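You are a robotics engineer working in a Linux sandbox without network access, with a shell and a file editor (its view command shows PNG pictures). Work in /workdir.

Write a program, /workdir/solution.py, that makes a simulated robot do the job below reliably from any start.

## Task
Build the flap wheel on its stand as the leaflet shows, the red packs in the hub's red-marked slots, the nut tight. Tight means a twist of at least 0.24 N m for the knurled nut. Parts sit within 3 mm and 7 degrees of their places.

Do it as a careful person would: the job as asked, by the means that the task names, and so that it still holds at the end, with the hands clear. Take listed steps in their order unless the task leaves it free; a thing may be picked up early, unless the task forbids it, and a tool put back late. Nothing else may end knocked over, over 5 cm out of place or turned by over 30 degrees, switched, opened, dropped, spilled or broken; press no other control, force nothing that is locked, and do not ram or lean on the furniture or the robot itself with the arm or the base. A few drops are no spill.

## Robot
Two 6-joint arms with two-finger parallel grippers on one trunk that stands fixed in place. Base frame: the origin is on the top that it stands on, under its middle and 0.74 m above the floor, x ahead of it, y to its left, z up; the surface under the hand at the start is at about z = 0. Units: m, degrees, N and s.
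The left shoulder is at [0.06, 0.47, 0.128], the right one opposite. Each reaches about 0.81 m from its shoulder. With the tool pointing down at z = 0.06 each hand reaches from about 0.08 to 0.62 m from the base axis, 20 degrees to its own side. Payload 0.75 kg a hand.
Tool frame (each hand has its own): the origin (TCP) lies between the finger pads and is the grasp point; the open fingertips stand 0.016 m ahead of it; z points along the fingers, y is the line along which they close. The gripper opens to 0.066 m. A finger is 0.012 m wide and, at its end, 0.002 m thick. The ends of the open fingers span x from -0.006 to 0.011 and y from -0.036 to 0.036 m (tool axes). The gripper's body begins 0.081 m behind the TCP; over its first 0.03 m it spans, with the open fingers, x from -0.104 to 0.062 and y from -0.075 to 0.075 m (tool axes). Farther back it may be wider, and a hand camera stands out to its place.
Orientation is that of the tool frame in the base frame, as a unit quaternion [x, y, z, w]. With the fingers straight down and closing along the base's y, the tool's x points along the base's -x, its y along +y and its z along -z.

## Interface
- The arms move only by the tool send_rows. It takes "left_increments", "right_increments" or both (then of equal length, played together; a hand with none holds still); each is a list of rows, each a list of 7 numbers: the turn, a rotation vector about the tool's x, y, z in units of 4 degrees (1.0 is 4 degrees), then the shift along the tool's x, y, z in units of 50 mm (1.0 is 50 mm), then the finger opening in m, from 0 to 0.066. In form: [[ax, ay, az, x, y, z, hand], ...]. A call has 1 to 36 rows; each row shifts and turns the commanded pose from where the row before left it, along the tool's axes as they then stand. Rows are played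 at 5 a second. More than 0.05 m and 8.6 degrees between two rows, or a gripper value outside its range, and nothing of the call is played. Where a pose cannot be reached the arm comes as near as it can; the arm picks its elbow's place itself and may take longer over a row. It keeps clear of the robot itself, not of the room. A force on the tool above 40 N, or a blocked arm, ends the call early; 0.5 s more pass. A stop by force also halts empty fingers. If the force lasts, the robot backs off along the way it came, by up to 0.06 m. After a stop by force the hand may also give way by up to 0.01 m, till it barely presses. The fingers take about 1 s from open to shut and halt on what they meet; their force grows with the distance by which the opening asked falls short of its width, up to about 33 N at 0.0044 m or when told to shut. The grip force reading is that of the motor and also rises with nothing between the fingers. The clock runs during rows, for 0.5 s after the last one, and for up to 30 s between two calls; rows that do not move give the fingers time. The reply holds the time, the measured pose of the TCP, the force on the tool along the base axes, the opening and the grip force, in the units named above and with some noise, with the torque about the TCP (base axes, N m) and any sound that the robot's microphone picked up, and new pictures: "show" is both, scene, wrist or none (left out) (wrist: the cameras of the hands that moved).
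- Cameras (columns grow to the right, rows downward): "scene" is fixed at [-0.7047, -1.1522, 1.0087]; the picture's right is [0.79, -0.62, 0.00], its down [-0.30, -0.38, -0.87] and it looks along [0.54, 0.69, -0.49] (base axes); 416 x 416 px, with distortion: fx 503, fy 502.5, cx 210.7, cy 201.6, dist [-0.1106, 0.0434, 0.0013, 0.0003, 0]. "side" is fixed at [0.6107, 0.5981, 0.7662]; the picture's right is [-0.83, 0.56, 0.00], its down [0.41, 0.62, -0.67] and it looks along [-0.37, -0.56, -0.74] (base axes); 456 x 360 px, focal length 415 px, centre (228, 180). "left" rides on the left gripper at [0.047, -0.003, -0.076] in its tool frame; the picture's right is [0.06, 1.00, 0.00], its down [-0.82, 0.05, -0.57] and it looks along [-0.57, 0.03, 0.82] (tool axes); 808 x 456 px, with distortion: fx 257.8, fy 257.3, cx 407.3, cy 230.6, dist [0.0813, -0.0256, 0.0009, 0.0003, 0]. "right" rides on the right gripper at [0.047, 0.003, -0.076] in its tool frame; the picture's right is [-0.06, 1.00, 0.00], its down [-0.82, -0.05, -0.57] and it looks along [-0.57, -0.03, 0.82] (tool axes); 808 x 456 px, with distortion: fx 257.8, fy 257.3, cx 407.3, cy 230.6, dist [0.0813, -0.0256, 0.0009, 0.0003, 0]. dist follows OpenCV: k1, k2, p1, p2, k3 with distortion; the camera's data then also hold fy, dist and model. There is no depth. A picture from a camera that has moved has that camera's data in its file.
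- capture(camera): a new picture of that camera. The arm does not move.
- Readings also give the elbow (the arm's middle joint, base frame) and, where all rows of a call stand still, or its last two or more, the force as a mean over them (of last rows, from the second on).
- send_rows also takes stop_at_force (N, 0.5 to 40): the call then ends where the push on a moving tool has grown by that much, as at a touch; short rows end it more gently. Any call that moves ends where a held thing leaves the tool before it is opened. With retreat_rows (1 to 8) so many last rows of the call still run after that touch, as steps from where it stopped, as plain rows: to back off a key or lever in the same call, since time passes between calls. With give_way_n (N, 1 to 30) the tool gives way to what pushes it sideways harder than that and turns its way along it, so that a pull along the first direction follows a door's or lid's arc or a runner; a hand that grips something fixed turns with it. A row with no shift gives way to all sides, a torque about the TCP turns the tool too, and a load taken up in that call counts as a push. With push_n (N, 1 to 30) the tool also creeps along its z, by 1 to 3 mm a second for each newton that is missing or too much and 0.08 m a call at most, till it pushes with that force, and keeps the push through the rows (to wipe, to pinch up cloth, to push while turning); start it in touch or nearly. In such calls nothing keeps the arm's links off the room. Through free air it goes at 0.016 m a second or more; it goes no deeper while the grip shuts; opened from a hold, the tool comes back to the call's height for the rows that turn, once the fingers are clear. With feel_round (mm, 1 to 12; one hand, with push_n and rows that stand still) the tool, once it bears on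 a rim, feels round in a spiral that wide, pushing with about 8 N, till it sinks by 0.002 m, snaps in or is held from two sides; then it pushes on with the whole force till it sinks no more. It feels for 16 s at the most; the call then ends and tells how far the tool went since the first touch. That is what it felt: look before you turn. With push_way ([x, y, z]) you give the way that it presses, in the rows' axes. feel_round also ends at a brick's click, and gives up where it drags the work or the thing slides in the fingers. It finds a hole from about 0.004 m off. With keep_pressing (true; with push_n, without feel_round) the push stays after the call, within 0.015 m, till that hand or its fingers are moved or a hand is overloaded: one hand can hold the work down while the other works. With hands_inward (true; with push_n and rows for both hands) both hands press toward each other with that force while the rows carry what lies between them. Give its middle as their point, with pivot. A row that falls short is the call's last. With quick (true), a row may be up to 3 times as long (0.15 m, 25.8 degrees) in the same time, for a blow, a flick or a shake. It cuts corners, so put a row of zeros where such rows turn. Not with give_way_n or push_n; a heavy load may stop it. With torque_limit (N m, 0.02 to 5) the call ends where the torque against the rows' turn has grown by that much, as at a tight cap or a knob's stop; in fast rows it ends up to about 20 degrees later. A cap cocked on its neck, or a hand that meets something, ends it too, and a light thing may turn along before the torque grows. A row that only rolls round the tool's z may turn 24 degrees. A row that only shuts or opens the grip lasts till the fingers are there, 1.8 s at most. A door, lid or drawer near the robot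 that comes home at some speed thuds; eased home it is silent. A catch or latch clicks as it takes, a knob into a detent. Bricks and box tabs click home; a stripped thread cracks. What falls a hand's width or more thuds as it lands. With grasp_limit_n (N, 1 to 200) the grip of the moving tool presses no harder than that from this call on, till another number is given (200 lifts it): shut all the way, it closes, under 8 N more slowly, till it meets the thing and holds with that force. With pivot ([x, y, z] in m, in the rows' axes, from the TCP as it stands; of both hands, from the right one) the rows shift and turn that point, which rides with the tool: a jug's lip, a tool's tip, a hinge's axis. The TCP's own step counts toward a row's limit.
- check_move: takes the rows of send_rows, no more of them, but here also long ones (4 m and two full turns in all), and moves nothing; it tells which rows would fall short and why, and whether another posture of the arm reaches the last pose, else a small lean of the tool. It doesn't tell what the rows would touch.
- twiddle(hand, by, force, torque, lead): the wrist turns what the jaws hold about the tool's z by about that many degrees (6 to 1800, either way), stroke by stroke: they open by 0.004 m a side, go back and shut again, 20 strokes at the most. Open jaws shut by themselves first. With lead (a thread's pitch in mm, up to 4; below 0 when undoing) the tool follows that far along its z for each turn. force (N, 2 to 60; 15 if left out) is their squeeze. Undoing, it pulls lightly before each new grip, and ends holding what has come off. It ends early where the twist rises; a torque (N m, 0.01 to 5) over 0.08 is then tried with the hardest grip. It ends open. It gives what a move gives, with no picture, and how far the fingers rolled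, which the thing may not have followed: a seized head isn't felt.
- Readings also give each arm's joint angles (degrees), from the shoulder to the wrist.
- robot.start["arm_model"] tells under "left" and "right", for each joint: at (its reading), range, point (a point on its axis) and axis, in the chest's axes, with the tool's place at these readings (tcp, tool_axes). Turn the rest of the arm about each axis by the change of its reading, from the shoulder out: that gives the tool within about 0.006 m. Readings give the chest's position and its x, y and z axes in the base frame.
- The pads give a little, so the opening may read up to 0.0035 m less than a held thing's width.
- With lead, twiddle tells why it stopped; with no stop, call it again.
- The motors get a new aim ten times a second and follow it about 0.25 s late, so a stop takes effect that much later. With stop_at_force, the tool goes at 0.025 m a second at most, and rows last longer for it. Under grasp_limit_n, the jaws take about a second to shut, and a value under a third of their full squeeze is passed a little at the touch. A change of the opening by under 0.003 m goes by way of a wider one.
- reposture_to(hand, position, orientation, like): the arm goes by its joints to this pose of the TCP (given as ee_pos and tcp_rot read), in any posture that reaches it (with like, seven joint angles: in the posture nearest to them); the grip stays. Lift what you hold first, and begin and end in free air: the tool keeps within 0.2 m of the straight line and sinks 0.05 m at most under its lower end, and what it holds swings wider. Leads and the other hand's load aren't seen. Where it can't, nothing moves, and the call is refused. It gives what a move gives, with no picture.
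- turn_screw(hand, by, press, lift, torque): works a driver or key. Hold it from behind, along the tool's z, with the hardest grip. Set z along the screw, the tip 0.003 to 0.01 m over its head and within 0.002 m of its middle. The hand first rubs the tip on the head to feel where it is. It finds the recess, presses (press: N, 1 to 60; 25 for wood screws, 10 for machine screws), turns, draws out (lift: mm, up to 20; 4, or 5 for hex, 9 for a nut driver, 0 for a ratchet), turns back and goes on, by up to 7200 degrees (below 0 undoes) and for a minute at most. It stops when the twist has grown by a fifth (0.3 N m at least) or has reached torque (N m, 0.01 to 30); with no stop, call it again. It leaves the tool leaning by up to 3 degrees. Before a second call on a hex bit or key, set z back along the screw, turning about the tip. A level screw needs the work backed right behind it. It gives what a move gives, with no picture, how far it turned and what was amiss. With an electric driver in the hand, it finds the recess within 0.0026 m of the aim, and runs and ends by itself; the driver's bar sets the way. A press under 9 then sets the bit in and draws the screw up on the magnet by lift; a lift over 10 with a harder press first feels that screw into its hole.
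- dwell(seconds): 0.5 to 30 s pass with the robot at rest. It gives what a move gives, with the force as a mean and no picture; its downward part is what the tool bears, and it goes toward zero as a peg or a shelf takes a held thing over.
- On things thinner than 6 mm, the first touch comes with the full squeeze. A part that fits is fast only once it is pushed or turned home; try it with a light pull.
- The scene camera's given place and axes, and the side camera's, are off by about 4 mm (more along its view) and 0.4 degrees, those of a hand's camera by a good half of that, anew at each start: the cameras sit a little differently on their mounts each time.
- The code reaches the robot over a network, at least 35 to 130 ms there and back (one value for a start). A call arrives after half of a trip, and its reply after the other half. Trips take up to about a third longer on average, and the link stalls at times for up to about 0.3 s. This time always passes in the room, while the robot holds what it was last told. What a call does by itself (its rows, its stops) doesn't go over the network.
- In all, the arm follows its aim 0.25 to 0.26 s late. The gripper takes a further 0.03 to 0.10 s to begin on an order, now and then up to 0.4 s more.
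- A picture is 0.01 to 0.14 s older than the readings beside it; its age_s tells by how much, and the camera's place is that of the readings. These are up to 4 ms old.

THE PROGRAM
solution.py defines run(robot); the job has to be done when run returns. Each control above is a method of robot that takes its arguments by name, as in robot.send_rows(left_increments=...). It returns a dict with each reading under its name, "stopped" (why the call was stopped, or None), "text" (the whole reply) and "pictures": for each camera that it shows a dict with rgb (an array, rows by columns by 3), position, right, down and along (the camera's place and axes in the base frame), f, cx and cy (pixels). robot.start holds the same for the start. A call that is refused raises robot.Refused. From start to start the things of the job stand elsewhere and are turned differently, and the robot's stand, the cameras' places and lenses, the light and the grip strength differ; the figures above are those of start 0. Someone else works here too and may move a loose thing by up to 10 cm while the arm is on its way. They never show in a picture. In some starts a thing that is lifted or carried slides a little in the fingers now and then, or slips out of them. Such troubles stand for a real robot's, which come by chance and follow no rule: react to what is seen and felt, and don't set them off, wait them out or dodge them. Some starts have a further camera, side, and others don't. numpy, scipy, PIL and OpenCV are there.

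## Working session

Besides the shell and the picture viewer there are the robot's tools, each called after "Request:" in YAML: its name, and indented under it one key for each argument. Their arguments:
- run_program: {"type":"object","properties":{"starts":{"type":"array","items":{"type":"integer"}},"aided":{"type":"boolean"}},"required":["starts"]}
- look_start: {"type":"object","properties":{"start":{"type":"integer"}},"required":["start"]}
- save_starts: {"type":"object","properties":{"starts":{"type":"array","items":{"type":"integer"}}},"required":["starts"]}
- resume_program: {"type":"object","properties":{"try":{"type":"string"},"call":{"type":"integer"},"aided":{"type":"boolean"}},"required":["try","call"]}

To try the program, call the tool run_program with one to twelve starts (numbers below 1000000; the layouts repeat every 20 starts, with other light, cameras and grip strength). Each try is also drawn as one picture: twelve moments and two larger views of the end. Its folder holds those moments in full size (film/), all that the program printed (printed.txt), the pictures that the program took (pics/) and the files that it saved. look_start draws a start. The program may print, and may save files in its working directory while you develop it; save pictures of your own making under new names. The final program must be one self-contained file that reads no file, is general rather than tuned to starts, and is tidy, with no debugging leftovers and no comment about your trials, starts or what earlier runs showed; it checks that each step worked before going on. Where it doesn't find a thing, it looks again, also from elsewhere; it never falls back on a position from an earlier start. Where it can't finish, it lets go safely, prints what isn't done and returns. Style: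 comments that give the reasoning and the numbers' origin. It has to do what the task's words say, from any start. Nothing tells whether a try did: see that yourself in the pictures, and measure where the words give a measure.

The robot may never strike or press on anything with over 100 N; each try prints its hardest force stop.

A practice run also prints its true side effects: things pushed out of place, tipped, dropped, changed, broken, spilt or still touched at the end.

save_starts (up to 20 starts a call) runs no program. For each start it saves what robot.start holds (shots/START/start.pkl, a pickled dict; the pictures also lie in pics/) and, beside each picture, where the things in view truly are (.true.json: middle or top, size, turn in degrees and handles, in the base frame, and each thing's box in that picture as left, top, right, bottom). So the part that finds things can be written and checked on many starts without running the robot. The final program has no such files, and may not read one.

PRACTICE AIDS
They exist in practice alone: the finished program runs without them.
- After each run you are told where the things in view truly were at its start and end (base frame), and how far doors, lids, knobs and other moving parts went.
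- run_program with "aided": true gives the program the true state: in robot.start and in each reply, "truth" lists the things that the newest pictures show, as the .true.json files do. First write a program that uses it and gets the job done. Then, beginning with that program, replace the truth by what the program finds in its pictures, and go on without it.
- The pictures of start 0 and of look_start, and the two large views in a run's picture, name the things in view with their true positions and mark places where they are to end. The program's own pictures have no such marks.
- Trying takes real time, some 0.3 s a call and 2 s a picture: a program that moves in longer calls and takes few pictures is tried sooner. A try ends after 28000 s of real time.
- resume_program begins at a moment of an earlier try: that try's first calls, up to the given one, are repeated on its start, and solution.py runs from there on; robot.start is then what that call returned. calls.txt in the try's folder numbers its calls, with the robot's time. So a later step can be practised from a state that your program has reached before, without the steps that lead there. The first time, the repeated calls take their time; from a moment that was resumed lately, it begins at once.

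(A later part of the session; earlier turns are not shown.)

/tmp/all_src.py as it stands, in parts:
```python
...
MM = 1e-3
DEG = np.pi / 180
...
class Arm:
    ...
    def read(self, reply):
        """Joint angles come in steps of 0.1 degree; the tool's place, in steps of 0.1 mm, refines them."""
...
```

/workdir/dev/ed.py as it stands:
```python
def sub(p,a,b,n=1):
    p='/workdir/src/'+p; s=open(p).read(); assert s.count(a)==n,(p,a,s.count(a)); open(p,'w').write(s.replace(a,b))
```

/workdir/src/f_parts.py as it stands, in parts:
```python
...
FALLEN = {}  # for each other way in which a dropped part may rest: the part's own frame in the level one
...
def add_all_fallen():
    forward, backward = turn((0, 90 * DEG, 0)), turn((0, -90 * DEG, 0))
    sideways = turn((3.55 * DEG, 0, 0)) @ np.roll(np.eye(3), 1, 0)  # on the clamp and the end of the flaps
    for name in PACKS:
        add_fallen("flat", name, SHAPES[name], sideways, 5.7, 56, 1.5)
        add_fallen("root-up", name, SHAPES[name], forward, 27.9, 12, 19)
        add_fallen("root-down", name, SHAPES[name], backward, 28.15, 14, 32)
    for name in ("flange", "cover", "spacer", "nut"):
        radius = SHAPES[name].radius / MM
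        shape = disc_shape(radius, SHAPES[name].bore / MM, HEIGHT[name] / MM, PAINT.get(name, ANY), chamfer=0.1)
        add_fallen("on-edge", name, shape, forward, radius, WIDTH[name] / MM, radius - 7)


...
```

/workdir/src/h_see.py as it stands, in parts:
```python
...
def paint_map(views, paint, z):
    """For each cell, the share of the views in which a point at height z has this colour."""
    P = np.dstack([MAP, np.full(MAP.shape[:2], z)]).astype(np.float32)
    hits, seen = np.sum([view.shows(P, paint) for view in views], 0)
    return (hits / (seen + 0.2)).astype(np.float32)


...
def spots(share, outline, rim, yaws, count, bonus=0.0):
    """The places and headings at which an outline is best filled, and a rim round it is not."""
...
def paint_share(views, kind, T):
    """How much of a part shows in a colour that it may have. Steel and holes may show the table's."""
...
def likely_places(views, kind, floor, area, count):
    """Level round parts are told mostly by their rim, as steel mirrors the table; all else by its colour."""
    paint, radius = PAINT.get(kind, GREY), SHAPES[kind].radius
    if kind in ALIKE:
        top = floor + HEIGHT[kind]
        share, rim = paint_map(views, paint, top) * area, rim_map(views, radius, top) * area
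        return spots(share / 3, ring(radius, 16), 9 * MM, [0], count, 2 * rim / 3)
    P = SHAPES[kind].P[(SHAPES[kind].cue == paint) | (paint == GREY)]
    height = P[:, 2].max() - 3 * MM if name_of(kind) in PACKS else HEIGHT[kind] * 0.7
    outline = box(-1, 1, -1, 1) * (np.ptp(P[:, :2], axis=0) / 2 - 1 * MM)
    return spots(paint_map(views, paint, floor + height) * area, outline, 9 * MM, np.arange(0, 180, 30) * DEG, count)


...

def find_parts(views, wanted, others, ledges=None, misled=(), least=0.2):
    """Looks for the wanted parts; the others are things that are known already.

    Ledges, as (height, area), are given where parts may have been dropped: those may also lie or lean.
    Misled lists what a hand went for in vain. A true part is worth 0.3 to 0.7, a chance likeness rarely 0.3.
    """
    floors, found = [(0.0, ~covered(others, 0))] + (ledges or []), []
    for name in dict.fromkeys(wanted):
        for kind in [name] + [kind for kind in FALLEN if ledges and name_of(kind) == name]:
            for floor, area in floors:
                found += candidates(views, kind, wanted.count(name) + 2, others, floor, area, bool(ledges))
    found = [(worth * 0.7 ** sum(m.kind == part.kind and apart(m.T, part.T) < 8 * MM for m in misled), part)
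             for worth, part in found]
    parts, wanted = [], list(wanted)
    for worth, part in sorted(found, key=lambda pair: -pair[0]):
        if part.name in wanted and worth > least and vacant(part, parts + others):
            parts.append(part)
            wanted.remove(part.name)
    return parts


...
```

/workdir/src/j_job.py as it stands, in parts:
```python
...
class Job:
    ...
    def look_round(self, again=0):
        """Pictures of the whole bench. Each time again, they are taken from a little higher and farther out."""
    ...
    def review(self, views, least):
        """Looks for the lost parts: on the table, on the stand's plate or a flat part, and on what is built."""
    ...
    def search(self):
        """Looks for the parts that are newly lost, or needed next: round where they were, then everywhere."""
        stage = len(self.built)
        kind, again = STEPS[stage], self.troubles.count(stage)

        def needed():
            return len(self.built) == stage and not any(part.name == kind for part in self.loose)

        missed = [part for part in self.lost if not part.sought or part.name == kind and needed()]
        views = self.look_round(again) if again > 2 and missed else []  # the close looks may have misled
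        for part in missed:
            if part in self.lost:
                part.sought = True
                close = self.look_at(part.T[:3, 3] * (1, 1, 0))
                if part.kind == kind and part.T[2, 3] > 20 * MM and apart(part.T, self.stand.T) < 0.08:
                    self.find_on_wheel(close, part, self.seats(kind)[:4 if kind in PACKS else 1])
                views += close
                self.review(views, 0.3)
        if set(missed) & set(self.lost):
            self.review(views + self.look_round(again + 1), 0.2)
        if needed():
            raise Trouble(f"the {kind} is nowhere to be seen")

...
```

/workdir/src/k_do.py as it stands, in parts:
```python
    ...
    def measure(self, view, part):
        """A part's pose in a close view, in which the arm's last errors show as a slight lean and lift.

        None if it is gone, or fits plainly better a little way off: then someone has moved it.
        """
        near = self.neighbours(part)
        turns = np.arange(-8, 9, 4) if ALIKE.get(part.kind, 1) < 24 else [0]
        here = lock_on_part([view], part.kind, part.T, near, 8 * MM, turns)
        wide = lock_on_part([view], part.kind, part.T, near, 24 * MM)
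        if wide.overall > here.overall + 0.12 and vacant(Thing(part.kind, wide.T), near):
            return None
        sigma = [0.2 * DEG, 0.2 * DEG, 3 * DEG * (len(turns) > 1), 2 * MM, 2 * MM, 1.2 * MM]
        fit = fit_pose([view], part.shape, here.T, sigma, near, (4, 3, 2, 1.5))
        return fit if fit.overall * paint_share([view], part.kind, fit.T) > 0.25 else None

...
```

```bash
cd /workdir && cp -r src /tmp/src_031 && cat dev/ed.py && cat > /tmp/e1.py <<'EOF'
exec(open('dev/ed.py').read())
sub('src/f_parts.py','''    for name in ("flange", "cover", "spacer", "nut"):
        radius''','''    for name in ("cover", "spacer"):  # steel on its edge mirrors the bench, and cannot be told from it
        radius''')
sub('src/f_parts.py','WIDTH[name] / MM, radius - 7)','WIDTH[name] / MM, radius - 9)')
sub('src/h_see.py','''    return spots(paint_map(views, paint, floor + height) * area, outline, 9 * MM, np.arange(0, 180, 30) * DEG, count)''',
'''    share = paint_map(views, paint, floor + height)
    return spots(share, outline, 9 * MM, np.arange(0, 180, 30) * DEG, count, area - 1.0)''')
sub('src/h_see.py','''             for worth, part in found]''','''             for worth, part in found if worth > 0.2]''')
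sub('src/h_see.py','misled=(), least=0.2)','misled=(), least=0.0)')
sub('src/j_job.py','self.review(views + self.look_round(again + 1), 0.2)','self.review(views + self.look_round(again + 1), 0)')
sub('src/k_do.py','''        return fit if fit.overall * paint_share([view], part.kind, fit.T) > 0.25 else None''',
'''        # From above, a fallen part may show none of its colour.
        share = 1 if part.kind in FALLEN else paint_share([view], part.kind, fit.T)
        return fit if fit.overall > 0.38 and fit.overall * share > 0.25 else None''')
EOF
python3 /tmp/e1.py; cat dev/t28.py; cat dev/t36.py; cat dev/run1.py; cat dev/harness.py dev/hooks.py
```

```text
def sub(p,a,b,n=1):
    p='/workdir/src/'+p; s=open(p).read(); assert s.count(a)==n,(p,a,s.count(a)); open(p,'w').write(s.replace(a,b))
__name__='x'
exec(open('/workdir/dev/t23.py').read())
for d in DIRS[int(sys.argv[1])::int(sys.argv[2])]:
    s=int(d.split('start')[1]); t=time.time(); r=Replay(d); J=Job(r); J.survey(); tr=truth(s)
    A=np.array([p.T[:2,3] for p in J.loose]); B=np.array([min([X for k,X in tr if k==p.kind],key=lambda X:apart(X,p.T))[:2,3] for p in J.loose])
    ang=[wrap(heading(p.T)-heading(min([X for k,X in tr if k==p.kind],key=lambda X:apart(X,p.T))),2*np.pi if p.kind in PACKS else np.pi/2) for p in J.loose if p.kind in PACKS+('hub',)]
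    a,b=A-A.mean(0),B-B.mean(0); th=np.arctan2((a[:,0]*b[:,1]-a[:,1]*b[:,0]).sum(),(a*b).sum()); e=np.linalg.norm(turned(a,th)-b,axis=1)
    L=[f for f in J.fixtures if f.kind=='leaflet'][0]
    print(s,len(J.loose),[p.kind for p in J.lost],'max %.1f mm'%(e.max()/MM),'yaw %.1f'%(np.abs(np.array(ang)+th).max()/DEG),'leaf',gap(leafof(s),L.T)[2:5]/U6[2:5] if leafof(s) is not None else '-',[bool(a.dazzled) for a in J.arms],'%.0f s'%(time.time()-t),flush=True)
# re-find after each recorded drop: worth of the right and of the best wrong candidate
exec(open('/workdir/dev/replay.py').read())
import re
_c=candidates; C=[]
def candidates(*a):
    for w,p in _c(*a): C.append((w,p)); yield w,p
cases=[(d,int(m)) for d in sorted(glob.glob('/workdir/runs/'+sys.argv[3])) for m in re.findall(r'\[(\d+)\] TROUBLE the .* slipped',open(d+'/notes.txt').read())]
for d,n in cases[int(sys.argv[1])::int(sys.argv[2])]:
    J=restore(None,d+'/state_trouble_%04d.pkl'%n); N=open(d+'/notes.txt').read(); rev=[int(m) for m in re.findall(r'\[(\d+)\] review lost',N) if int(m)>n]
    nxt=min([int(m) for m in re.findall(r'\[(\d+)\] (?:PICK|TROUBLE)',N) if int(m)>n]+[9999]); rev=[r for r in rev if r<=nxt][:2]
    if not rev or len(J.lost)!=1: continue
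    J.lost=[Thing(J.lost[0].name,J.lost[0].T)]
    for p in J.loose:
        if p.kind not in SHAPES: p.kind=p.kind.replace('root ','root-')
    name=J.lost[0].name; L=loadfull(d); T=[x for m,_,k,r in L if n<m<=rev[-1]+2 and k.get('show') for t in [r['truth']] for x in (t['things'] if isinstance(t,dict) else t) if name in x['name']]
    T=[x for x in T if all(np.hypot(*(p.T[:2,3]-x['centre'][:2]))>.012 for p in J.loose+J.built if p.name==name)]
    out=[]
    for r in rev:
        V=[v for m,v in views_of(d,J,range(n+1,r+1))]; C.clear(); lost,loose=list(J.lost),list(J.loose); J.review(V,9); J.lost,J.loose=lost,loose
        def right(p): return bool(T) and np.linalg.norm(p.T[:3,3]+p.T[:3,2]*HEIGHT[p.kind]/2-T[-1]['centre'])<.009 and (p.kind in FALLEN)==(45<T[-1].get('tilt',0)<135)
        C.sort(key=lambda c:-c[0]); ok=[c for c in C if vacant(c[1],J.things())]
        g=next((c for c in ok if right(c[1])),None); b=next((c for c in ok if not right(c[1])),None)
        out.append('%dv +%s -%s'%(len(V),g and '%.2f %s'%(g[0],g[1].kind.split()[0]),b and '%.2f %s'%(b[0],b[1].kind.split()[0])))
    print(d[-6:],n,name,T and (T[-1]['centre'][2],T[-1].get('tilt')),' | '.join(out),flush=True)
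def run(robot):
    SPY[0]=robot=Spy(robot)
    try: Job(robot).work()
    except Exception: traceback.print_exc()
    import resource
    print('time %.0f cpu %.0f rss %d'%(time.time()-T0,time.process_time(),resource.getrusage(0).ru_maxrss/1000))

# ======== dev harness
import pickle, sys, time, traceback, os
np.set_printoptions(formatter={'float':lambda x:'%.2f'%x}, linewidth=200)
U6=np.array([DEG]*3+[MM]*3)
class Spy:
    def __init__(s,robot,n=0): s.robot=robot; s.n=n; s.start=robot.start; s.Refused=robot.Refused; s.log=open('calls.log','w'); s.full=open('full.pkl','wb'); pickle.dump((n,'start',{},{k:v for k,v in robot.start.items() if k!='pictures'}),s.full)
    def __getattr__(s,name):
        f=getattr(s.robot,name)
        def g(**k):
            t0=time.time(); r=f(**k); dt=time.time()-t0; s.n+=1; s.last=r; pickle.dump((s.n,name,k,{a:b for a,b in r.items() if a!='pictures'}),s.full); s.full.flush()
            rows=k.get('left_increments') or k.get('right_increments'); h='left' if 'left_increments' in k or k.get('hand')=='left' else 'right'
            extra=[l for l in r.get('text','').split('\n') if not l.startswith(('left_','right_','chest','time_s','left j','right j'))]
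            print(s.n,'%.1f'%dt,r.get('time_s'),name,h,len(rows) if rows else '',{a:b for a,b in k.items() if 'incr' not in a},r.get(h+'_ee_pos'),r.get(h+'_gripper_width'),r.get(h+'_grasp_force'),r.get(h+'_force'),r.get('stopped'),extra,file=s.log,flush=True)
            return r
        return g
SPY=[None]
def note(*a): print('[%d]'%SPY[0].n,*a,file=NOTE,flush=True)
NOTE=open('notes.txt','w')
def overlay(view,fit,name):
    sc=2; im=cv2.resize(view.rgb[:330,150:660,::-1],None,fx=sc,fy=sc,interpolation=cv2.INTER_CUBIC)
    for e,T,s in [t for f in (fit if isinstance(fit,list) else [fit]) for t in zip(f.edges,f.poses,f.support)]:
        if e.view is view:
            for p,k in zip(view.project(apply(T,e.P)),s):
                cv2.circle(im,tuple(int(v) for v in ((p-(150,0)+.5)*sc-.5)*16),14,(0,255,0) if k>.4 else (255,0,255),-1,cv2.LINE_AA,4)
    os.makedirs('ov',exist_ok=True); cv2.imwrite('ov/%04d_%s.jpg'%(SPY[0].n,name),im,[1,88])
def wrapm(cls,name,after=None,before=None):
    f=getattr(cls,name)
    def g(self,*a,**k):
        b=before(self,*a,**k) if before else None
        r=f(self,*a,**k)
        if after: after(self,r,b,*a,**k)
        return r
    setattr(cls,name,g)
def a_measure(J,fit,b,view,part):
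    if fit: overlay(view,fit,'measure_'+part.kind); note('measure',part.kind,'q%.2f'%fit.overall,gap(part.T,fit.T)/U6)
    else: note('measure',part.kind,'NONE')
LAST={}
def a_gauge(J,fit,b,view,*a,**k):
    overlay(view,[fit]+([LAST['held']] if view.arm.held and LAST.get('view') is view else []),'gauge'); note('gauge q',np.array(fit.quality),[len(e) for e in fit.edges],'local',fit.x[:6]/U6,'hub',fit.x[6:9]/U6[2:5])
def a_held(J,fit,b,view):
    LAST.update(held=fit,view=view); overlay(view,fit,'held'); D=fit.T@inv(b); note('held q%.2f'%fit.overall,len(fit.edges[0]),np.r_[turn_vec(D),D[:3,3]]/U6,'w %.1f'%(view.arm.width/MM))
def a_aim(J,r,b,arm,seat):
    tool,at=r; d=seat[:3,:3].T@(apply(arm.T,at)-apply(tool,at)); note('   part at',d/MM+(0,0,SEAT[arm.held.kind]/MM),'turn',seat[:3,:3].T@error(tool,arm.T)[:3]/DEG)
wrapm(Job,'measure',a_measure); wrapm(Job,'gauge',a_gauge); wrapm(Job,'gauge_held',a_held,lambda J,view:view.arm.held.T.copy()); wrapm(Job,'aim',a_aim)
def a_height(J,fit,b,view,part,frame): overlay(view,fit,'height'); note('SEATED',part.kind,'q%.2f'%fit.belief,len(fit.edges[0]),'height %.1f'%(fit.height/MM),gap(frame@part.T,fit.T)/U6)
wrapm(Job,'height_of',a_height)
wrapm(Job,'review',lambda J,r,b,views,least:note('review lost',[p.kind for p in J.lost],[(p.kind,p.T[:3,3]*100,round(lean(p.T)/DEG)) for p in J.loose if p not in b]),lambda J,views,least:list(J.loose))
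wrapm(Job,'put_down',None,lambda J,arm,T:note('PUT',arm.held.kind,T[:2,3]*100))
_Ti=Trouble.__init__
def _ti(s,*a): _Ti(s,*a); note('TROUBLE',*a)
Trouble.__init__=_ti
wrapm(Job,'pick',None,lambda J,arm,part,hold,way:note('PICK',arm.hand,part.kind,part.T[:2,3]*100,'pitch %.0f'%(lean(hold@DOWN)/DEG)))
wrapm(Arm,'jaws',lambda A,r,b,o,**k:note('jaws %.1f -> %.1f'%(o/MM,A.width/MM),A.reply[A.hand+'_grasp_force']))
wrapm(Arm,'settle',lambda A,r,b,goal,within,at=(0,0,0),**k:note('settle',SPY[0].n-b,error(A.T@shift(*at),goal@shift(*at))/U6),lambda *a,**k:SPY[0].n)
def save(J,name):
    rs=[J.robot]; J.robot=None
    reps=[a.reply for a in J.arms]
    for a in J.arms: a.robot=None; a.reply={k:v for k,v in a.reply.items() if k!='pictures'}
    def plain(t): return (t.kind,t.T,None if t.kind in SHAPES else t.shape.__dict__)
    st=dict(n=SPY[0].n,job={k:(v if k not in('stand','loose','built','fixtures','arms','lost','misled') else None) for k,v in J.__dict__.items()},stand=plain(J.stand),loose=[plain(t) for t in J.loose],lost=[plain(t) for t in J.lost],built=[plain(t) for t in J.built],fixtures=[plain(t) for t in J.fixtures],
        arms=[dict({k:v for k,v in a.__dict__.items() if k not in('chain','held')},chain=a.chain.__dict__,held=a.held and plain(a.held)) for a in J.arms])
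    pickle.dump(st,open('state_%s_%04d.pkl'%(name,SPY[0].n),'wb'))
    J.robot=rs[0]
    for a,r in zip(J.arms,reps): a.robot=rs[0]; a.reply=r
def restore(robot,f):
    st=pickle.load(open(f,'rb')); J=Job.__new__(Job); J.__dict__.update(st['job']); J.robot=robot
    def thing(p):
        if p is None: return None
        sh=None
        if p[2]: sh=Shape(1); sh.__dict__.update(p[2])
        return Thing(p[0].replace("root ","root-"),p[1],sh)
    J.stand=thing(st['stand'])
    J.misled=[]
    for k in ("loose","built","fixtures","lost"): setattr(J,k,[thing(p) for p in st.get(k,[])])
    J.arms=[]
    for d in st['arms']:
        a=Arm.__new__(Arm); a.__dict__.update(d); a.robot=robot; c=Chain.__new__(Chain); c.__dict__.update(d['chain']); a.chain=c; a.held=thing(d['held']); J.arms.append(a)
    if robot is not None: robot.n=st['n']
    return J
T0=time.time()
def a_step(J,r,b):
    if not J.built: return
    kind=J.built[-1].kind; save(J,kind); note('done',kind,'%.0f'%(time.time()-T0))
wrapm(Job,'step',a_step)
wrapm(Job,'survey',lambda J,r,b:(save(J,'survey'),note('survey',len(J.loose),'%.0f'%(time.time()-T0))))
wrapm(Job,'recover',None,lambda J:save(J,'trouble'))
wrapm(Job,'pull',lambda J,r,b,arm:note('PULL',r,arm.reply[arm.hand+'_ft_torque']))
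_att=Job.attempt
def _attempt(J,action):
    def act():
        try: action()
        except (ValueError,cv2.error): note('TROUBLE BUG',traceback.format_exc()[-600:]); traceback.print_exc(); raise
    return _att(J,act)
Job.attempt=_attemptTraceback (most recent call last):
  File "/tmp/e1.py", line 2, in <module>
    sub('src/f_parts.py','''    for name in ("flange", "cover", "spacer", "nut"):
    ~~~^^^^^^^^^^^^^^^^^^^^^^^^^^^^^^^^^^^^^^^^^^^^^^^^^^^^^^^^^^^^^^^^^^^^^^^^^^
            radius''','''    for name in ("cover", "spacer"):  # steel on its edge mirrors the bench, and cannot be told from it
            ^^^^^^^^^^^^^^^^^^^^^^^^^^^^^^^^^^^^^^^^^^^^^^^^^^^^^^^^^^^^^^^^^^^^^^^^^^^^^^^^^^^^^^^^^^^^^^^^^^^^^^^^^^^^^^^^^^^^
            radius''')
            ^^^^^^^^^^
  File "<string>", line 2, in sub
FileNotFoundError: [Errno 2] No such file or directory: '/workdir/src/src/f_parts.py'
```

```bash
cd /workdir && sed -i "s#sub('src/#sub('#" /tmp/e1.py && python3 /tmp/e1.py && cat src/*.py dev/harness.py dev/hooks.py dev/run1.py > solution.py && cat dev/replay.py | head -20 && (python3 dev/t28.py 0 2 > /tmp/o1 2>&1 & python3 dev/t28.py 1 2 > /tmp/o2 2>&1; wait; cat /tmp/o1 /tmp/o2 | head -40)
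```

```text
exec(open('/workdir/dev/pv.py').read())
exec('NAME='+open('/workdir/dev/shapes0.py').read().split('NAME=')[1].split('def fingers')[0])
import time
class Replay:
    class Refused(Exception): pass
    def __init__(s,d):
        s.L=loadfull(d); s.k=0; s.start=dict(s.L[0][3]); s.start['pictures']={h:s.pic(d+'/pics/000_%s.png'%h) for h in HANDS}
        s.files=sorted(f for f in glob.glob(d+'/pics/*.png') if not os.path.basename(f).startswith('000'))
    def pic(s,f):
        p=json.load(open(f[:-4]+'.json')); p['rgb']=cv2.imread(f)[...,::-1]; return p
    def next(s,name,k):
        s.k+=1; n,nm,kk,r=s.L[s.k]; assert nm==name and set(kk)==set(k),(n,nm,name); r=dict(r)
        if k.get('show') or name=='capture': f=s.files.pop(0); r['pictures']={f[:-4].split('_')[-1]:s.pic(f)}
        return r
    def send_rows(s,**k): return s.next('send_rows',k)
    def capture(s,**k): return s.next('capture',k)
14 13 [] max 1.3 mm yaw 1.8 leaf [-0.04 11.10 -4.09] [False, True] 21 s
39 13 [] max 2.0 mm yaw 1.5 leaf [0.66 9.09 -1.11] [False, False] 18 s
51 13 [] max 0.7 mm yaw 0.7 leaf - [False, False] 18 s
69 13 [] max 1.8 mm yaw 0.8 leaf [-0.22 6.20 -5.60] [False, False] 20 s
90 13 [] max 1.3 mm yaw 0.6 leaf [0.41 9.17 -1.30] [False, False] 18 s
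22 13 [] max 1.1 mm yaw 1.0 leaf [0.29 3.26 3.42] [False, False] 19 s
26 13 [] max 1.0 mm yaw 0.6 leaf [-0.51 6.44 -1.95] [False, False] 20 s
35 13 [] max 1.1 mm yaw 1.3 leaf [-0.01 4.34 3.41] [False, False] 18 s
37 13 [] max 0.8 mm yaw 1.1 leaf - [False, False] 18 s
47 13 [] max 1.1 mm yaw 1.6 leaf [-1.62 10.58 -13.15] [False, False] 19 s
21 13 [] max 1.1 mm yaw 0.5 leaf [0.60 4.81 6.64] [False, False] 20 s
44 13 [] max 0.8 mm yaw 0.6 leaf [0.49 -3.43 4.70] [False, False] 19 s
60 13 [] max 1.6 mm yaw 1.5 leaf [-0.08 3.04 -2.09] [True, False] 18 s
83 13 [] max 1.9 mm yaw 1.0 leaf [0.33 12.09 -4.76] [False, False] 22 s
93 13 [] max 0.9 mm yaw 1.1 leaf [0.64 0.24 2.79] [False, True] 19 s
25 13 [] max 0.9 mm yaw 0.8 leaf [1.21 5.92 5.71] [False, False] 18 s
32 13 [] max 1.0 mm yaw 0.9 leaf [-0.92 -0.28 -8.05] [False, False] 19 s
36 13 [] max 1.3 mm yaw 0.9 leaf - [False, False] 19 s
38 13 [] max 0.9 mm yaw 1.0 leaf [-0.01 -0.61 0.42] [False, False] 18 s
68 13 [] max 1.2 mm yaw 0.5 leaf [-0.29 4.53 0.68] [False, False] 18 s
```

Request:
run_program:
  starts: [100,101,102,103,104,105,106,107,108,109,110,111]

```text
start 100: the program ran to its end; ended at 818 s after 324 calls; force stops 0; side effects: none; picture: runs/032_start100/film.png
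truly, at the start (base frame, m): steel flange middle [0.126, 0.018, 0.004], turned -14.0 degrees; slotted hub middle [0.334, -0.337, 0.018], turned -45.0 degrees; red flap pack middle [0.248, 0.23, 0.018], turned -21.0 degrees; green flap pack middle [0.45, 0.007, 0.018], turned -86.0 degrees; red flap pack middle [0.367, 0.388, 0.018], turned 148.0 degrees; green flap pack middle [0.307, -0.111, 0.018], turned 165.0 degrees; red flap pack middle [0.089, 0.11, 0.018], turned 75.0 degrees; green flap pack middle [0.424, 0.201, 0.018], turned -40.0 degrees; red flap pack middle [0.131, 0.332, 0.018], turned 140.0 degrees; green flap pack middle [0.452, -0.208, 0.018], turned 8.0 degrees; blue cover plate middle [0.265, 0.293, 0.004], turned 179.0 degrees; black spacer middle [0.43, 0.089, 0.004], turned 3.0 degrees; knurled nut middle [0.13, -0.124, 0.009], turned 95.0 degrees; leaflet middle [0.602, 0.045, 0.133], turned -88.0 degrees
truly, at the end (base frame, m): steel flange middle [0.295, 0.09, 0.034], turned -45.0 degrees; slotted hub middle [0.295, 0.09, 0.056], turned 0.0 degrees; red flap pack middle [0.295, 0.046, 0.055], turned -90.0 degrees; green flap pack middle [0.265, 0.121, 0.055], turned 135.0 degrees; red flap pack middle [0.252, 0.09, 0.055], turned 180.0 degrees; green flap pack middle [0.265, 0.059, 0.055], turned -136.0 degrees; red flap pack middle [0.339, 0.09, 0.055], turned 0.0 degrees; green flap pack middle [0.326, 0.059, 0.055], turned -46.0 degrees; red flap pack middle [0.295, 0.134, 0.055], turned 90.0 degrees; green flap pack middle [0.326, 0.121, 0.055], turned 45.0 degrees; blue cover plate middle [0.296, 0.09, 0.078], turned 162.0 degrees; black spacer middle [0.295, 0.091, 0.086], turned 33.0 degrees; knurled nut middle [0.295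, 0.09, 0.098], turned 108.0 degrees; parts bin middle [0.58, -0.47, 0.063], turned -90.0 degrees; wire brush middle [0.61, 0.57, 0.02], turned -82.0 degrees
The wheel is built and its nut is tight.
time 1060 cpu 49 rss 301

start 101: the program ran to its end; ended at 972 s after 404 calls; force stops 0; side effects: none; picture: runs/032_start101/film.png
truly, at the start (base frame, m): steel flange middle [0.201, 0.368, 0.004], turned 66.0 degrees; slotted hub middle [0.126, -0.203, 0.018], turned -115.0 degrees; red flap pack middle [0.448, 0.159, 0.018], turned -90.0 degrees; green flap pack middle [0.334, 0.172, 0.018], turned -1.0 degrees; red flap pack middle [0.437, 0.336, 0.018], turned -112.0 degrees; green flap pack middle [0.318, -0.226, 0.018], turned 64.0 degrees; red flap pack middle [0.209, 0.136, 0.018], turned -113.0 degrees; green flap pack middle [0.144, 0.005, 0.018], turned 13.0 degrees; red flap pack middle [0.29, 0.427, 0.018], turned 126.0 degrees; green flap pack middle [0.442, -0.008, 0.018], turned 94.0 degrees; blue cover plate middle [0.337, 0.309, 0.004], turned -45.0 degrees; black spacer middle [0.064, -0.047, 0.004], turned -81.0 degrees; knurled nut middle [0.357, -0.087, 0.009], turned -83.0 degrees; leaflet middle [0.593, 0.128, 0.133], turned -96.0 degrees; parts bin middle [0.58, -0.47, 0.063], turned -90.0 degrees
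truly, at the end (base frame, m): steel flange middle [0.295, 0.089, 0.034], turned 36.0 degrees; slotted hub middle [0.295, 0.09, 0.056], turned -90.0 degrees; red flap pack middle [0.295, 0.046, 0.055], turned -90.0 degrees; green flap pack middle [0.264, 0.12, 0.055], turned 135.0 degrees; red flap pack middle [0.339, 0.09, 0.055], turned 0.0 degrees; green flap pack middle [0.265, 0.058, 0.055], turned -135.0 degrees; red flap pack middle [0.252, 0.089, 0.055], turned -180.0 degrees; green flap pack middle [0.326, 0.059, 0.055], turned -45.0 degrees; red flap pack middle [0.295, 0.133, 0.055], turned 90.0 degrees; green flap pack middle [0.325, 0.121, 0.055], turned 45.0 degrees; blue cover plate middle [0.295, 0.089, 0.078], turned -74.0 degrees; black spacer middle [0.294, 0.089, 0.086], turned -111.0 degrees; knurled nut middle [0.295, 0.09, 0.098], turned -93.0 degrees; parts bin middle [0.58, -0.47, 0.063], turned -90.0 degrees; wire brush middle [0.61, 0.57, 0.02], turned -82.0 degrees
Trouble: the hub is not where it was
Trouble: the green does not go on
The wheel is built and its nut is tight.
time 1237 cpu 53 rss 300

start 102: the program ran to its end; ended at 783 s after 295 calls; force stops 0; side effects: none; picture: runs/032_start102/film.png
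truly, at the start (base frame, m): steel flange middle [0.146, 0.107, 0.004], turned -58.0 degrees; slotted hub middle [0.332, -0.354, 0.018], turned -63.0 degrees; red flap pack middle [0.101, -0.054, 0.018], turned 13.0 degrees; green flap pack middle [0.148, -0.125, 0.018], turned 89.0 degrees; red flap pack middle [0.128, 0.223, 0.018], turned -145.0 degrees; green flap pack middle [0.343, -0.155, 0.018], turned 155.0 degrees; red flap pack middle [0.391, 0.067, 0.018], turned -120.0 degrees; green flap pack middle [0.452, 0.054, 0.018], turned -93.0 degrees; red flap pack middle [0.405, 0.157, 0.018], turned -29.0 degrees; green flap pack middle [0.373, -0.091, 0.018], turned 174.0 degrees; blue cover plate middle [0.301, 0.339, 0.004], turned -6.0 degrees; black spacer middle [0.462, -0.006, 0.004], turned -89.0 degrees; knurled nut middle [0.219, -0.037, 0.009], turned 47.0 degrees; leaflet middle [0.607, -0.054, 0.133], turned -90.0 degrees
truly, at the end (base frame, m): steel flange middle [0.295, -0.011, 0.034], turned -43.0 degrees; slotted hub middle [0.295, -0.01, 0.056], turned 0.0 degrees; red flap pack middle [0.295, -0.053, 0.055], turned -90.0 degrees; green flap pack middle [0.326, -0.04, 0.055], turned -45.0 degrees; red flap pack middle [0.295, 0.034, 0.055], turned 90.0 degrees; green flap pack middle [0.264, 0.021, 0.055], turned 135.0 degrees; red flap pack middle [0.339, -0.009, 0.055], turned 0.0 degrees; green flap pack middle [0.326, 0.021, 0.055], turned 45.0 degrees; red flap pack middle [0.252, -0.01, 0.055], turned 180.0 degrees; green flap pack middle [0.264, -0.04, 0.055], turned -135.0 degrees; blue cover plate middle [0.295, -0.009, 0.078], turned -39.0 degrees; black spacer middle [0.294, -0.01, 0.086], turned -53.0 degrees; knurled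 nut middle [0.295, -0.01, 0.098], turned 24.0 degrees; parts bin middle [0.58, -0.57, 0.063], turned -90.0 degrees; wire brush middle [0.61, 0.47, 0.02], turned -82.0 degrees
Trouble: the nut is not where it was
The wheel is built and its nut is tight.
time 1075 cpu 57 rss 301

start 103: the program ran to its end; ended at 726 s after 296 calls; force stops 0; side effects: none; picture: runs/032_start103/film.png
truly, at the start (base frame, m): steel flange middle [0.328, 0.201, 0.004], turned -86.0 degrees; slotted hub middle [0.241, 0.114, 0.018], turned -117.0 degrees; red flap pack middle [0.09, 0.054, 0.018], turned 17.0 degrees; green flap pack middle [0.099, -0.209, 0.018], turned -174.0 degrees; red flap pack middle [0.156, -0.029, 0.018], turned -49.0 degrees; green flap pack middle [0.347, -0.301, 0.018], turned 91.0 degrees; red flap pack middle [0.375, -0.024, 0.018], turned 27.0 degrees; green flap pack middle [0.313, -0.149, 0.018], turned -80.0 degrees; red flap pack middle [0.309, 0.396, 0.018], turned 100.0 degrees; green flap pack middle [0.322, -0.423, 0.018], turned 145.0 degrees; blue cover plate middle [0.441, 0.243, 0.004], turned 128.0 degrees; black spacer middle [0.401, 0.051, 0.004], turned 89.0 degrees; knurled nut middle [0.073, -0.154, 0.009], turned 128.0 degrees; leaflet middle [0.579, -0.11, 0.133], turned -82.0 degrees; wire brush middle [0.61, 0.47, 0.02], turned -82.0 degrees
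truly, at the end (base frame, m): steel flange middle [0.295, -0.01, 0.034], turned -101.0 degrees; slotted hub middle [0.295, -0.01, 0.056], turned -91.0 degrees; red flap pack middle [0.338, -0.01, 0.055], turned -1.0 degrees; green flap pack middle [0.263, -0.04, 0.055], turned -136.0 degrees; red flap pack middle [0.251, -0.01, 0.055], turned 179.0 degrees; green flap pack middle [0.326, -0.041, 0.055], turned -46.0 degrees; red flap pack middle [0.295, -0.054, 0.055], turned -91.0 degrees; green flap pack middle [0.326, 0.02, 0.055], turned 44.0 degrees; red flap pack middle [0.295, 0.033, 0.055], turned 89.0 degrees; green flap pack middle [0.265, 0.021, 0.055], turned 134.0 degrees; blue cover plate middle [0.296, -0.011, 0.078], turned 98.0 degrees; black spacer middle [0.295, -0.01, 0.086], turned -126.0 degrees; knurled nut middle [0.295, -0.01, 0.098], turned 96.0 degrees; parts bin middle [0.58, -0.57, 0.063], turned -90.0 degrees; wire brush middle [0.61, 0.47, 0.02], turned -82.0 degrees
The wheel is built and its nut is tight.
time 1034 cpu 42 rss 300

start 104: the program ran to its end; ended at 750 s after 286 calls; force stops 0; side effects: none; picture: runs/032_start104/film.png
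truly, at the start (base frame, m): steel flange middle [0.226, -0.224, 0.004], turned -89.0 degrees; slotted hub middle [0.303, 0.13, 0.018], turned -141.0 degrees; red flap pack middle [0.192, 0.155, 0.018], turned -92.0 degrees; green flap pack middle [0.051, -0.26, 0.018], turned 16.0 degrees; red flap pack middle [0.06, -0.072, 0.018], turned 66.0 degrees; green flap pack middle [0.331, -0.281, 0.018], turned 157.0 degrees; red flap pack middle [0.201, 0.27, 0.018], turned -145.0 degrees; green flap pack middle [0.142, -0.005, 0.018], turned -41.0 degrees; red flap pack middle [0.277, 0.277, 0.018], turned -74.0 degrees; green flap pack middle [0.36, -0.029, 0.018], turned -133.0 degrees; blue cover plate middle [0.09, 0.113, 0.004], turned -119.0 degrees; black spacer middle [0.341, -0.227, 0.004], turned 84.0 degrees; knurled nut middle [0.303, -0.133, 0.009], turned -36.0 degrees; leaflet middle [0.551, -0.028, 0.133], turned -87.0 degrees
truly, at the end (base frame, m): steel flange middle [0.245, -0.01, 0.034], turned -73.0 degrees; slotted hub middle [0.245, -0.01, 0.056], turned -180.0 degrees; red flap pack middle [0.202, -0.01, 0.055], turned -180.0 degrees; green flap pack middle [0.214, 0.021, 0.055], turned 135.0 degrees; red flap pack middle [0.246, -0.053, 0.055], turned -90.0 degrees; green flap pack middle [0.276, -0.04, 0.055], turned -45.0 degrees; red flap pack middle [0.289, -0.01, 0.055], turned 0.0 degrees; green flap pack middle [0.276, 0.021, 0.055], turned 45.0 degrees; red flap pack middle [0.244, 0.034, 0.055], turned 90.0 degrees; green flap pack middle [0.215, -0.041, 0.055], turned -135.0 degrees; blue cover plate middle [0.246, -0.01, 0.078], turned -120.0 degrees; black spacer middle [0.246, -0.009, 0.086], turned 114.0 degrees; knurled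 nut middle [0.245, -0.01, 0.098], turned -73.0 degrees; wire brush middle [0.56, 0.47, 0.02], turned -82.0 degrees; parts bin middle [0.53, -0.57, 0.063], turned -90.0 degrees
The wheel is built and its nut is tight.
time 992 cpu 45 rss 301

start 105: the program ran to its end; ended at 753 s after 301 calls; force stops 0; side effects: none; picture: runs/032_start105/film.png
truly, at the start (base frame, m): steel flange middle [0.127, 0.286, 0.004], turned 64.0 degrees; slotted hub middle [0.132, -0.32, 0.018], turned 137.0 degrees; red flap pack middle [0.17, 0.123, 0.018], turned -129.0 degrees; green flap pack middle [0.209, -0.33, 0.018], turned -105.0 degrees; red flap pack middle [0.3, 0.18, 0.018], turned 124.0 degrees; green flap pack middle [0.076, -0.109, 0.018], turned 32.0 degrees; red flap pack middle [0.403, 0.125, 0.018], turned 99.0 degrees; green flap pack middle [0.214, -0.206, 0.018], turned -174.0 degrees; red flap pack middle [0.341, 0.057, 0.018], turned -32.0 degrees; green flap pack middle [0.403, -0.236, 0.018], turned -89.0 degrees; blue cover plate middle [0.118, -0.028, 0.004], turned 84.0 degrees; black spacer middle [0.155, -0.115, 0.004], turned 86.0 degrees; knurled nut middle [0.343, -0.184, 0.009], turned 159.0 degrees; leaflet middle [0.561, -0.027, 0.133], turned -92.0 degrees
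truly, at the end (base frame, m): steel flange middle [0.245, -0.06, 0.034], turned -11.0 degrees; slotted hub middle [0.245, -0.059, 0.056], turned 180.0 degrees; red flap pack middle [0.201, -0.06, 0.055], turned -179.0 degrees; green flap pack middle [0.214, -0.09, 0.055], turned -135.0 degrees; red flap pack middle [0.245, -0.103, 0.055], turned -90.0 degrees; green flap pack middle [0.215, -0.028, 0.055], turned 135.0 degrees; red flap pack middle [0.288, -0.06, 0.055], turned 0.0 degrees; green flap pack middle [0.276, -0.029, 0.055], turned 45.0 degrees; red flap pack middle [0.245, -0.016, 0.055], turned 90.0 degrees; green flap pack middle [0.276, -0.09, 0.055], turned -45.0 degrees; blue cover plate middle [0.246, -0.06, 0.078], turned 147.0 degrees; black spacer middle [0.245, -0.059, 0.086], turned -35.0 degrees; knurled nut middle [0.245, -0.06, 0.098], turned 164.0 degrees; wire brush middle [0.56, 0.42, 0.02], turned -82.0 degrees; parts bin middle [0.53, -0.62, 0.063], turned -90.0 degrees
Trouble: a pose was out of reach
The wheel is built and its nut is tight.
time 1027 cpu 45 rss 301

start 106: the program ran to its end; ended at 779 s after 308 calls; force stops 0; side effects: none; picture: runs/032_start106/film.png
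truly, at the start (base frame, m): steel flange middle [0.138, 0.094, 0.004], turned 114.0 degrees; slotted hub middle [0.056, -0.111, 0.018], turned 85.0 degrees; red flap pack middle [0.119, 0.25, 0.018], turned -20.0 degrees; green flap pack middle [0.282, 0.204, 0.018], turned 172.0 degrees; red flap pack middle [0.224, 0.212, 0.018], turned 95.0 degrees; green flap pack middle [0.113, -0.013, 0.018], turned -3.0 degrees; red flap pack middle [0.39, 0.265, 0.018], turned -99.0 degrees; green flap pack middle [0.347, -0.035, 0.018], turned -130.0 degrees; red flap pack middle [0.357, 0.081, 0.018], turned 76.0 degrees; green flap pack middle [0.286, -0.118, 0.018], turned 18.0 degrees; blue cover plate middle [0.288, 0.362, 0.004], turned -20.0 degrees; black spacer middle [0.236, -0.067, 0.004], turned 17.0 degrees; knurled nut middle [0.092, -0.211, 0.009], turned 156.0 degrees; leaflet middle [0.552, 0.092, 0.133], turned -87.0 degrees
truly, at the end (base frame, m): steel flange middle [0.246, 0.089, 0.034], turned 103.0 degrees; slotted hub middle [0.245, 0.091, 0.056], turned 180.0 degrees; red flap pack middle [0.245, 0.047, 0.055], turned -90.0 degrees; green flap pack middle [0.275, 0.121, 0.055], turned 45.0 degrees; red flap pack middle [0.201, 0.09, 0.055], turned 180.0 degrees; green flap pack middle [0.275, 0.059, 0.055], turned -45.0 degrees; red flap pack middle [0.288, 0.09, 0.055], turned 0.0 degrees; green flap pack middle [0.214, 0.122, 0.055], turned 135.0 degrees; red flap pack middle [0.245, 0.134, 0.055], turned 90.0 degrees; green flap pack middle [0.214, 0.059, 0.055], turned -135.0 degrees; blue cover plate middle [0.246, 0.09, 0.078], turned -48.0 degrees; black spacer middle [0.246, 0.09, 0.086], turned 6.0 degrees; knurled nut middle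 [0.245, 0.09, 0.098], turned 147.0 degrees; parts bin middle [0.53, -0.47, 0.063], turned -90.0 degrees; wire brush middle [0.56, 0.57, 0.02], turned -82.0 degrees
Trouble: the green is not in its seat
The wheel is built and its nut is tight.
time 1025 cpu 44 rss 301

start 107: the program ran to its end; ended at 825 s after 321 calls; force stops 0; side effects: none; picture: runs/032_start107/film.png
truly, at the start (base frame, m): steel flange middle [0.165, 0.265, 0.004], turned -111.0 degrees; slotted hub middle [0.025, -0.145, 0.018], turned 5.0 degrees; red flap pack middle [0.179, 0.15, 0.018], turned 160.0 degrees; green flap pack middle [0.184, 0.045, 0.018], turned 154.0 degrees; red flap pack middle [0.313, 0.074, 0.018], turned 4.0 degrees; green flap pack middle [0.218, -0.351, 0.018], turned 79.0 degrees; red flap pack middle [0.425, -0.081, 0.018], turned 16.0 degrees; green flap pack middle [0.372, -0.016, 0.018], turned -34.0 degrees; red flap pack middle [0.386, 0.181, 0.018], turned -39.0 degrees; green flap pack middle [0.317, -0.278, 0.018], turned -66.0 degrees; blue cover plate middle [0.286, 0.228, 0.004], turned -113.0 degrees; black spacer middle [0.234, -0.141, 0.004], turned -174.0 degrees; knurled nut middle [0.338, -0.171, 0.009], turned 143.0 degrees; leaflet middle [0.6, 0.03, 0.133], turned -90.0 degrees
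truly, at the end (base frame, m): steel flange middle [0.296, -0.01, 0.034], turned -112.0 degrees; slotted hub middle [0.295, -0.01, 0.056], turned -88.0 degrees; red flap pack middle [0.297, -0.053, 0.055], turned -88.0 degrees; green flap pack middle [0.325, 0.022, 0.055], turned 47.0 degrees; red flap pack middle [0.339, -0.008, 0.055], turned 2.0 degrees; green flap pack middle [0.327, -0.039, 0.055], turned -43.0 degrees; red flap pack middle [0.252, -0.011, 0.055], turned -178.0 degrees; green flap pack middle [0.264, 0.02, 0.055], turned 137.0 degrees; red flap pack middle [0.294, 0.034, 0.055], turned 92.0 degrees; green flap pack middle [0.265, -0.042, 0.055], turned -133.0 degrees; blue cover plate middle [0.295, -0.01, 0.078], turned -120.0 degrees; black spacer middle [0.296, -0.009, 0.086], turned -144.0 degrees; knurled nut middle [0.295, -0.01, 0.098], turned 102.0 degrees; parts bin middle [0.58, -0.57, 0.063], turned -90.0 degrees; wire brush middle [0.61, 0.47, 0.02], turned -82.0 degrees
Trouble: the green is not in its seat
Trouble: the cover is not where it was
The wheel is built and its nut is tight.
time 1113 cpu 50 rss 301

start 108: the program ran to its end; ended at 722 s after 297 calls; force stops 0; side effects: none; picture: runs/032_start108/film.png
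truly, at the start (base frame, m): steel flange middle [0.296, 0.15, 0.004], turned 13.0 degrees; slotted hub middle [0.377, -0.36, 0.018], turned 147.0 degrees; red flap pack middle [0.431, 0.272, 0.018], turned 25.0 degrees; green flap pack middle [0.4, -0.015, 0.018], turned -126.0 degrees; red flap pack middle [0.168, 0.05, 0.018], turned -152.0 degrees; green flap pack middle [0.162, -0.089, 0.018], turned 171.0 degrees; red flap pack middle [0.378, 0.091, 0.018], turned -22.0 degrees; green flap pack middle [0.34, -0.179, 0.018], turned 117.0 degrees; red flap pack middle [0.396, 0.165, 0.018], turned -66.0 degrees; green flap pack middle [0.144, -0.173, 0.018], turned 67.0 degrees; blue cover plate middle [0.148, 0.224, 0.004], turned 170.0 degrees; black spacer middle [0.174, 0.156, 0.004], turned -39.0 degrees; knurled nut middle [0.148, -0.009, 0.009], turned 24.0 degrees; leaflet middle [0.582, -0.061, 0.133], turned -96.0 degrees
truly, at the end (base frame, m): steel flange middle [0.294, -0.01, 0.034], turned -2.0 degrees; slotted hub middle [0.295, -0.01, 0.056], turned -179.0 degrees; red flap pack middle [0.294, 0.034, 0.055], turned 91.0 degrees; green flap pack middle [0.325, 0.021, 0.055], turned 46.0 degrees; red flap pack middle [0.296, -0.053, 0.055], turned -89.0 degrees; green flap pack middle [0.264, -0.041, 0.055], turned -134.0 degrees; red flap pack middle [0.338, -0.009, 0.055], turned 1.0 degrees; green flap pack middle [0.263, 0.021, 0.055], turned 136.0 degrees; red flap pack middle [0.251, -0.011, 0.055], turned -179.0 degrees; green flap pack middle [0.326, -0.04, 0.055], turned -44.0 degrees; blue cover plate middle [0.295, -0.01, 0.078], turned -176.0 degrees; black spacer middle [0.295, -0.011, 0.086], turned -11.0 degrees; knurled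 nut middle [0.295, -0.01, 0.098], turned -33.0 degrees; parts bin middle [0.58, -0.57, 0.063], turned -90.0 degrees; wire brush middle [0.61, 0.47, 0.02], turned -82.0 degrees
The wheel is built and its nut is tight.
time 958 cpu 43 rss 301

start 109: the program ran to its end; ended at 788 s after 326 calls; force stops 0; side effects: none; picture: runs/032_start109/film.png
truly, at the start (base frame, m): steel flange middle [0.104, -0.08, 0.004], turned 58.0 degrees; slotted hub middle [0.203, 0.084, 0.018], turned 157.0 degrees; red flap pack middle [0.249, 0.226, 0.018], turned 58.0 degrees; green flap pack middle [0.545, -0.245, 0.018], turned -72.0 degrees; red flap pack middle [0.436, 0.029, 0.018], turned 178.0 degrees; green flap pack middle [0.278, -0.292, 0.018], turned 22.0 degrees; red flap pack middle [0.33, 0.149, 0.018], turned 66.0 degrees; green flap pack middle [0.458, -0.216, 0.018], turned -138.0 degrees; red flap pack middle [0.394, 0.152, 0.018], turned -105.0 degrees; green flap pack middle [0.367, -0.04, 0.018], turned -50.0 degrees; blue cover plate middle [0.331, -0.148, 0.004], turned 115.0 degrees; black spacer middle [0.233, -0.232, 0.004], turned 123.0 degrees; knurled nut middle [0.252, -0.161, 0.009], turned 144.0 degrees; leaflet middle [0.606, 0.058, 0.133], turned -87.0 degrees
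truly, at the end (base frame, m): steel flange middle [0.295, -0.01, 0.034], turned 117.0 degrees; slotted hub middle [0.295, -0.01, 0.056], turned 90.0 degrees; red flap pack middle [0.295, 0.034, 0.055], turned 90.0 degrees; green flap pack middle [0.264, -0.04, 0.055], turned -135.0 degrees; red flap pack middle [0.295, -0.053, 0.055], turned -90.0 degrees; green flap pack middle [0.326, -0.041, 0.055], turned -45.0 degrees; red flap pack middle [0.339, -0.01, 0.055], turned 0.0 degrees; green flap pack middle [0.326, 0.021, 0.055], turned 45.0 degrees; red flap pack middle [0.252, -0.01, 0.055], turned 180.0 degrees; green flap pack middle [0.265, 0.021, 0.055], turned 135.0 degrees; blue cover plate middle [0.295, -0.009, 0.078], turned 99.0 degrees; black spacer middle [0.295, -0.01, 0.086], turned 124.0 degrees; knurled nut middle [0.295, -0.01, 0.098], turned 141.0 degrees; parts bin middle [0.58, -0.57, 0.063], turned -90.0 degrees; wire brush middle [0.61, 0.47, 0.02], turned -82.0 degrees
The wheel is built and its nut is tight.
time 1076 cpu 48 rss 301

start 110: the program ran to its end; ended at 759 s after 303 calls; force stops 0; side effects: none; picture: runs/032_start110/film.png
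truly, at the start (base frame, m): steel flange middle [0.247, 0.213, 0.004], turned 84.0 degrees; slotted hub middle [0.348, -0.196, 0.018], turned 96.0 degrees; red flap pack middle [0.474, 0.321, 0.018], turned -45.0 degrees; green flap pack middle [0.117, -0.045, 0.018], turned 45.0 degrees; red flap pack middle [0.238, 0.332, 0.018], turned 29.0 degrees; green flap pack middle [0.389, -0.099, 0.018], turned 93.0 degrees; red flap pack middle [0.442, 0.155, 0.018], turned 83.0 degrees; green flap pack middle [0.192, -0.104, 0.018], turned -130.0 degrees; red flap pack middle [0.393, 0.301, 0.018], turned -47.0 degrees; green flap pack middle [0.16, -0.221, 0.018], turned -60.0 degrees; blue cover plate middle [0.411, 0.006, 0.004], turned -152.0 degrees; black spacer middle [0.258, -0.314, 0.004], turned -148.0 degrees; knurled nut middle [0.366, -0.275, 0.009], turned -126.0 degrees; leaflet middle [0.591, -0.055, 0.133], turned -88.0 degrees
truly, at the end (base frame, m): steel flange middle [0.295, -0.01, 0.034], turned 79.0 degrees; slotted hub middle [0.295, -0.01, 0.056], turned 90.0 degrees; red flap pack middle [0.295, 0.034, 0.055], turned 90.0 degrees; green flap pack middle [0.326, 0.021, 0.055], turned 45.0 degrees; red flap pack middle [0.339, -0.01, 0.055], turned 0.0 degrees; green flap pack middle [0.326, -0.04, 0.055], turned -45.0 degrees; red flap pack middle [0.295, -0.053, 0.055], turned -90.0 degrees; green flap pack middle [0.264, -0.04, 0.055], turned -135.0 degrees; red flap pack middle [0.251, -0.01, 0.055], turned 180.0 degrees; green flap pack middle [0.264, 0.021, 0.055], turned 135.0 degrees; blue cover plate middle [0.296, -0.01, 0.078], turned 178.0 degrees; black spacer middle [0.296, -0.01, 0.086], turned -118.0 degrees; knurled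 nut middle [0.295, -0.01, 0.098], turned -121.0 degrees; parts bin middle [0.58, -0.57, 0.063], turned -90.0 degrees; wire brush middle [0.61, 0.47, 0.02], turned -82.0 degrees
Trouble: the flange has slipped out of the fingers
Trouble: the green is not in its seat
The wheel is built and its nut is tight.
time 1063 cpu 46 rss 301

start 111: the program ran to its end; ended at 804 s after 325 calls; force stops 0; side effects: none; picture: runs/032_start111/film.png
truly, at the start (base frame, m): steel flange middle [0.339, 0.051, 0.004], turned 15.0 degrees; slotted hub middle [0.326, -0.076, 0.018], turned -27.0 degrees; red flap pack middle [0.186, 0.301, 0.018], turned 58.0 degrees; green flap pack middle [0.207, 0.215, 0.018], turned -32.0 degrees; red flap pack middle [0.123, 0.235, 0.018], turned -22.0 degrees; green flap pack middle [0.242, -0.168, 0.018], turned -147.0 degrees; red flap pack middle [0.329, 0.359, 0.018], turned -122.0 degrees; green flap pack middle [0.34, 0.13, 0.018], turned 124.0 degrees; red flap pack middle [0.07, 0.33, 0.018], turned 44.0 degrees; green flap pack middle [0.099, -0.192, 0.018], turned -27.0 degrees; blue cover plate middle [0.303, 0.253, 0.004], turned 2.0 degrees; black spacer middle [-0.015, -0.088, 0.004], turned 21.0 degrees; knurled nut middle [0.082, 0.097, 0.009], turned 89.0 degrees; parts bin middle [0.53, -0.47, 0.063], turned -90.0 degrees; wire brush middle [0.56, 0.57, 0.02], turned -82.0 degrees
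truly, at the end (base frame, m): steel flange middle [0.245, 0.09, 0.034], turned 105.0 degrees; slotted hub middle [0.245, 0.09, 0.056], turned -1.0 degrees; red flap pack middle [0.202, 0.09, 0.055], turned 179.0 degrees; green flap pack middle [0.275, 0.058, 0.055], turned -46.0 degrees; red flap pack middle [0.245, 0.046, 0.055], turned -91.0 degrees; green flap pack middle [0.277, 0.12, 0.055], turned 44.0 degrees; red flap pack middle [0.289, 0.088, 0.055], turned -1.0 degrees; green flap pack middle [0.215, 0.121, 0.055], turned 134.0 degrees; red flap pack middle [0.246, 0.133, 0.055], turned 89.0 degrees; green flap pack middle [0.214, 0.06, 0.055], turned -136.0 degrees; blue cover plate middle [0.246, 0.09, 0.078], turned 18.0 degrees; black spacer middle [0.245, 0.09, 0.086], turned 54.0 degrees; knurled nut middle [0.245, 0.09, 0.098], turned 98.0 degrees; parts bin middle [0.53, -0.47, 0.063], turned -90.0 degrees; wire brush middle [0.56, 0.57, 0.02], turned -82.0 degrees
The wheel is built and its nut is tight.
time 1110 cpu 48 rss 300
```

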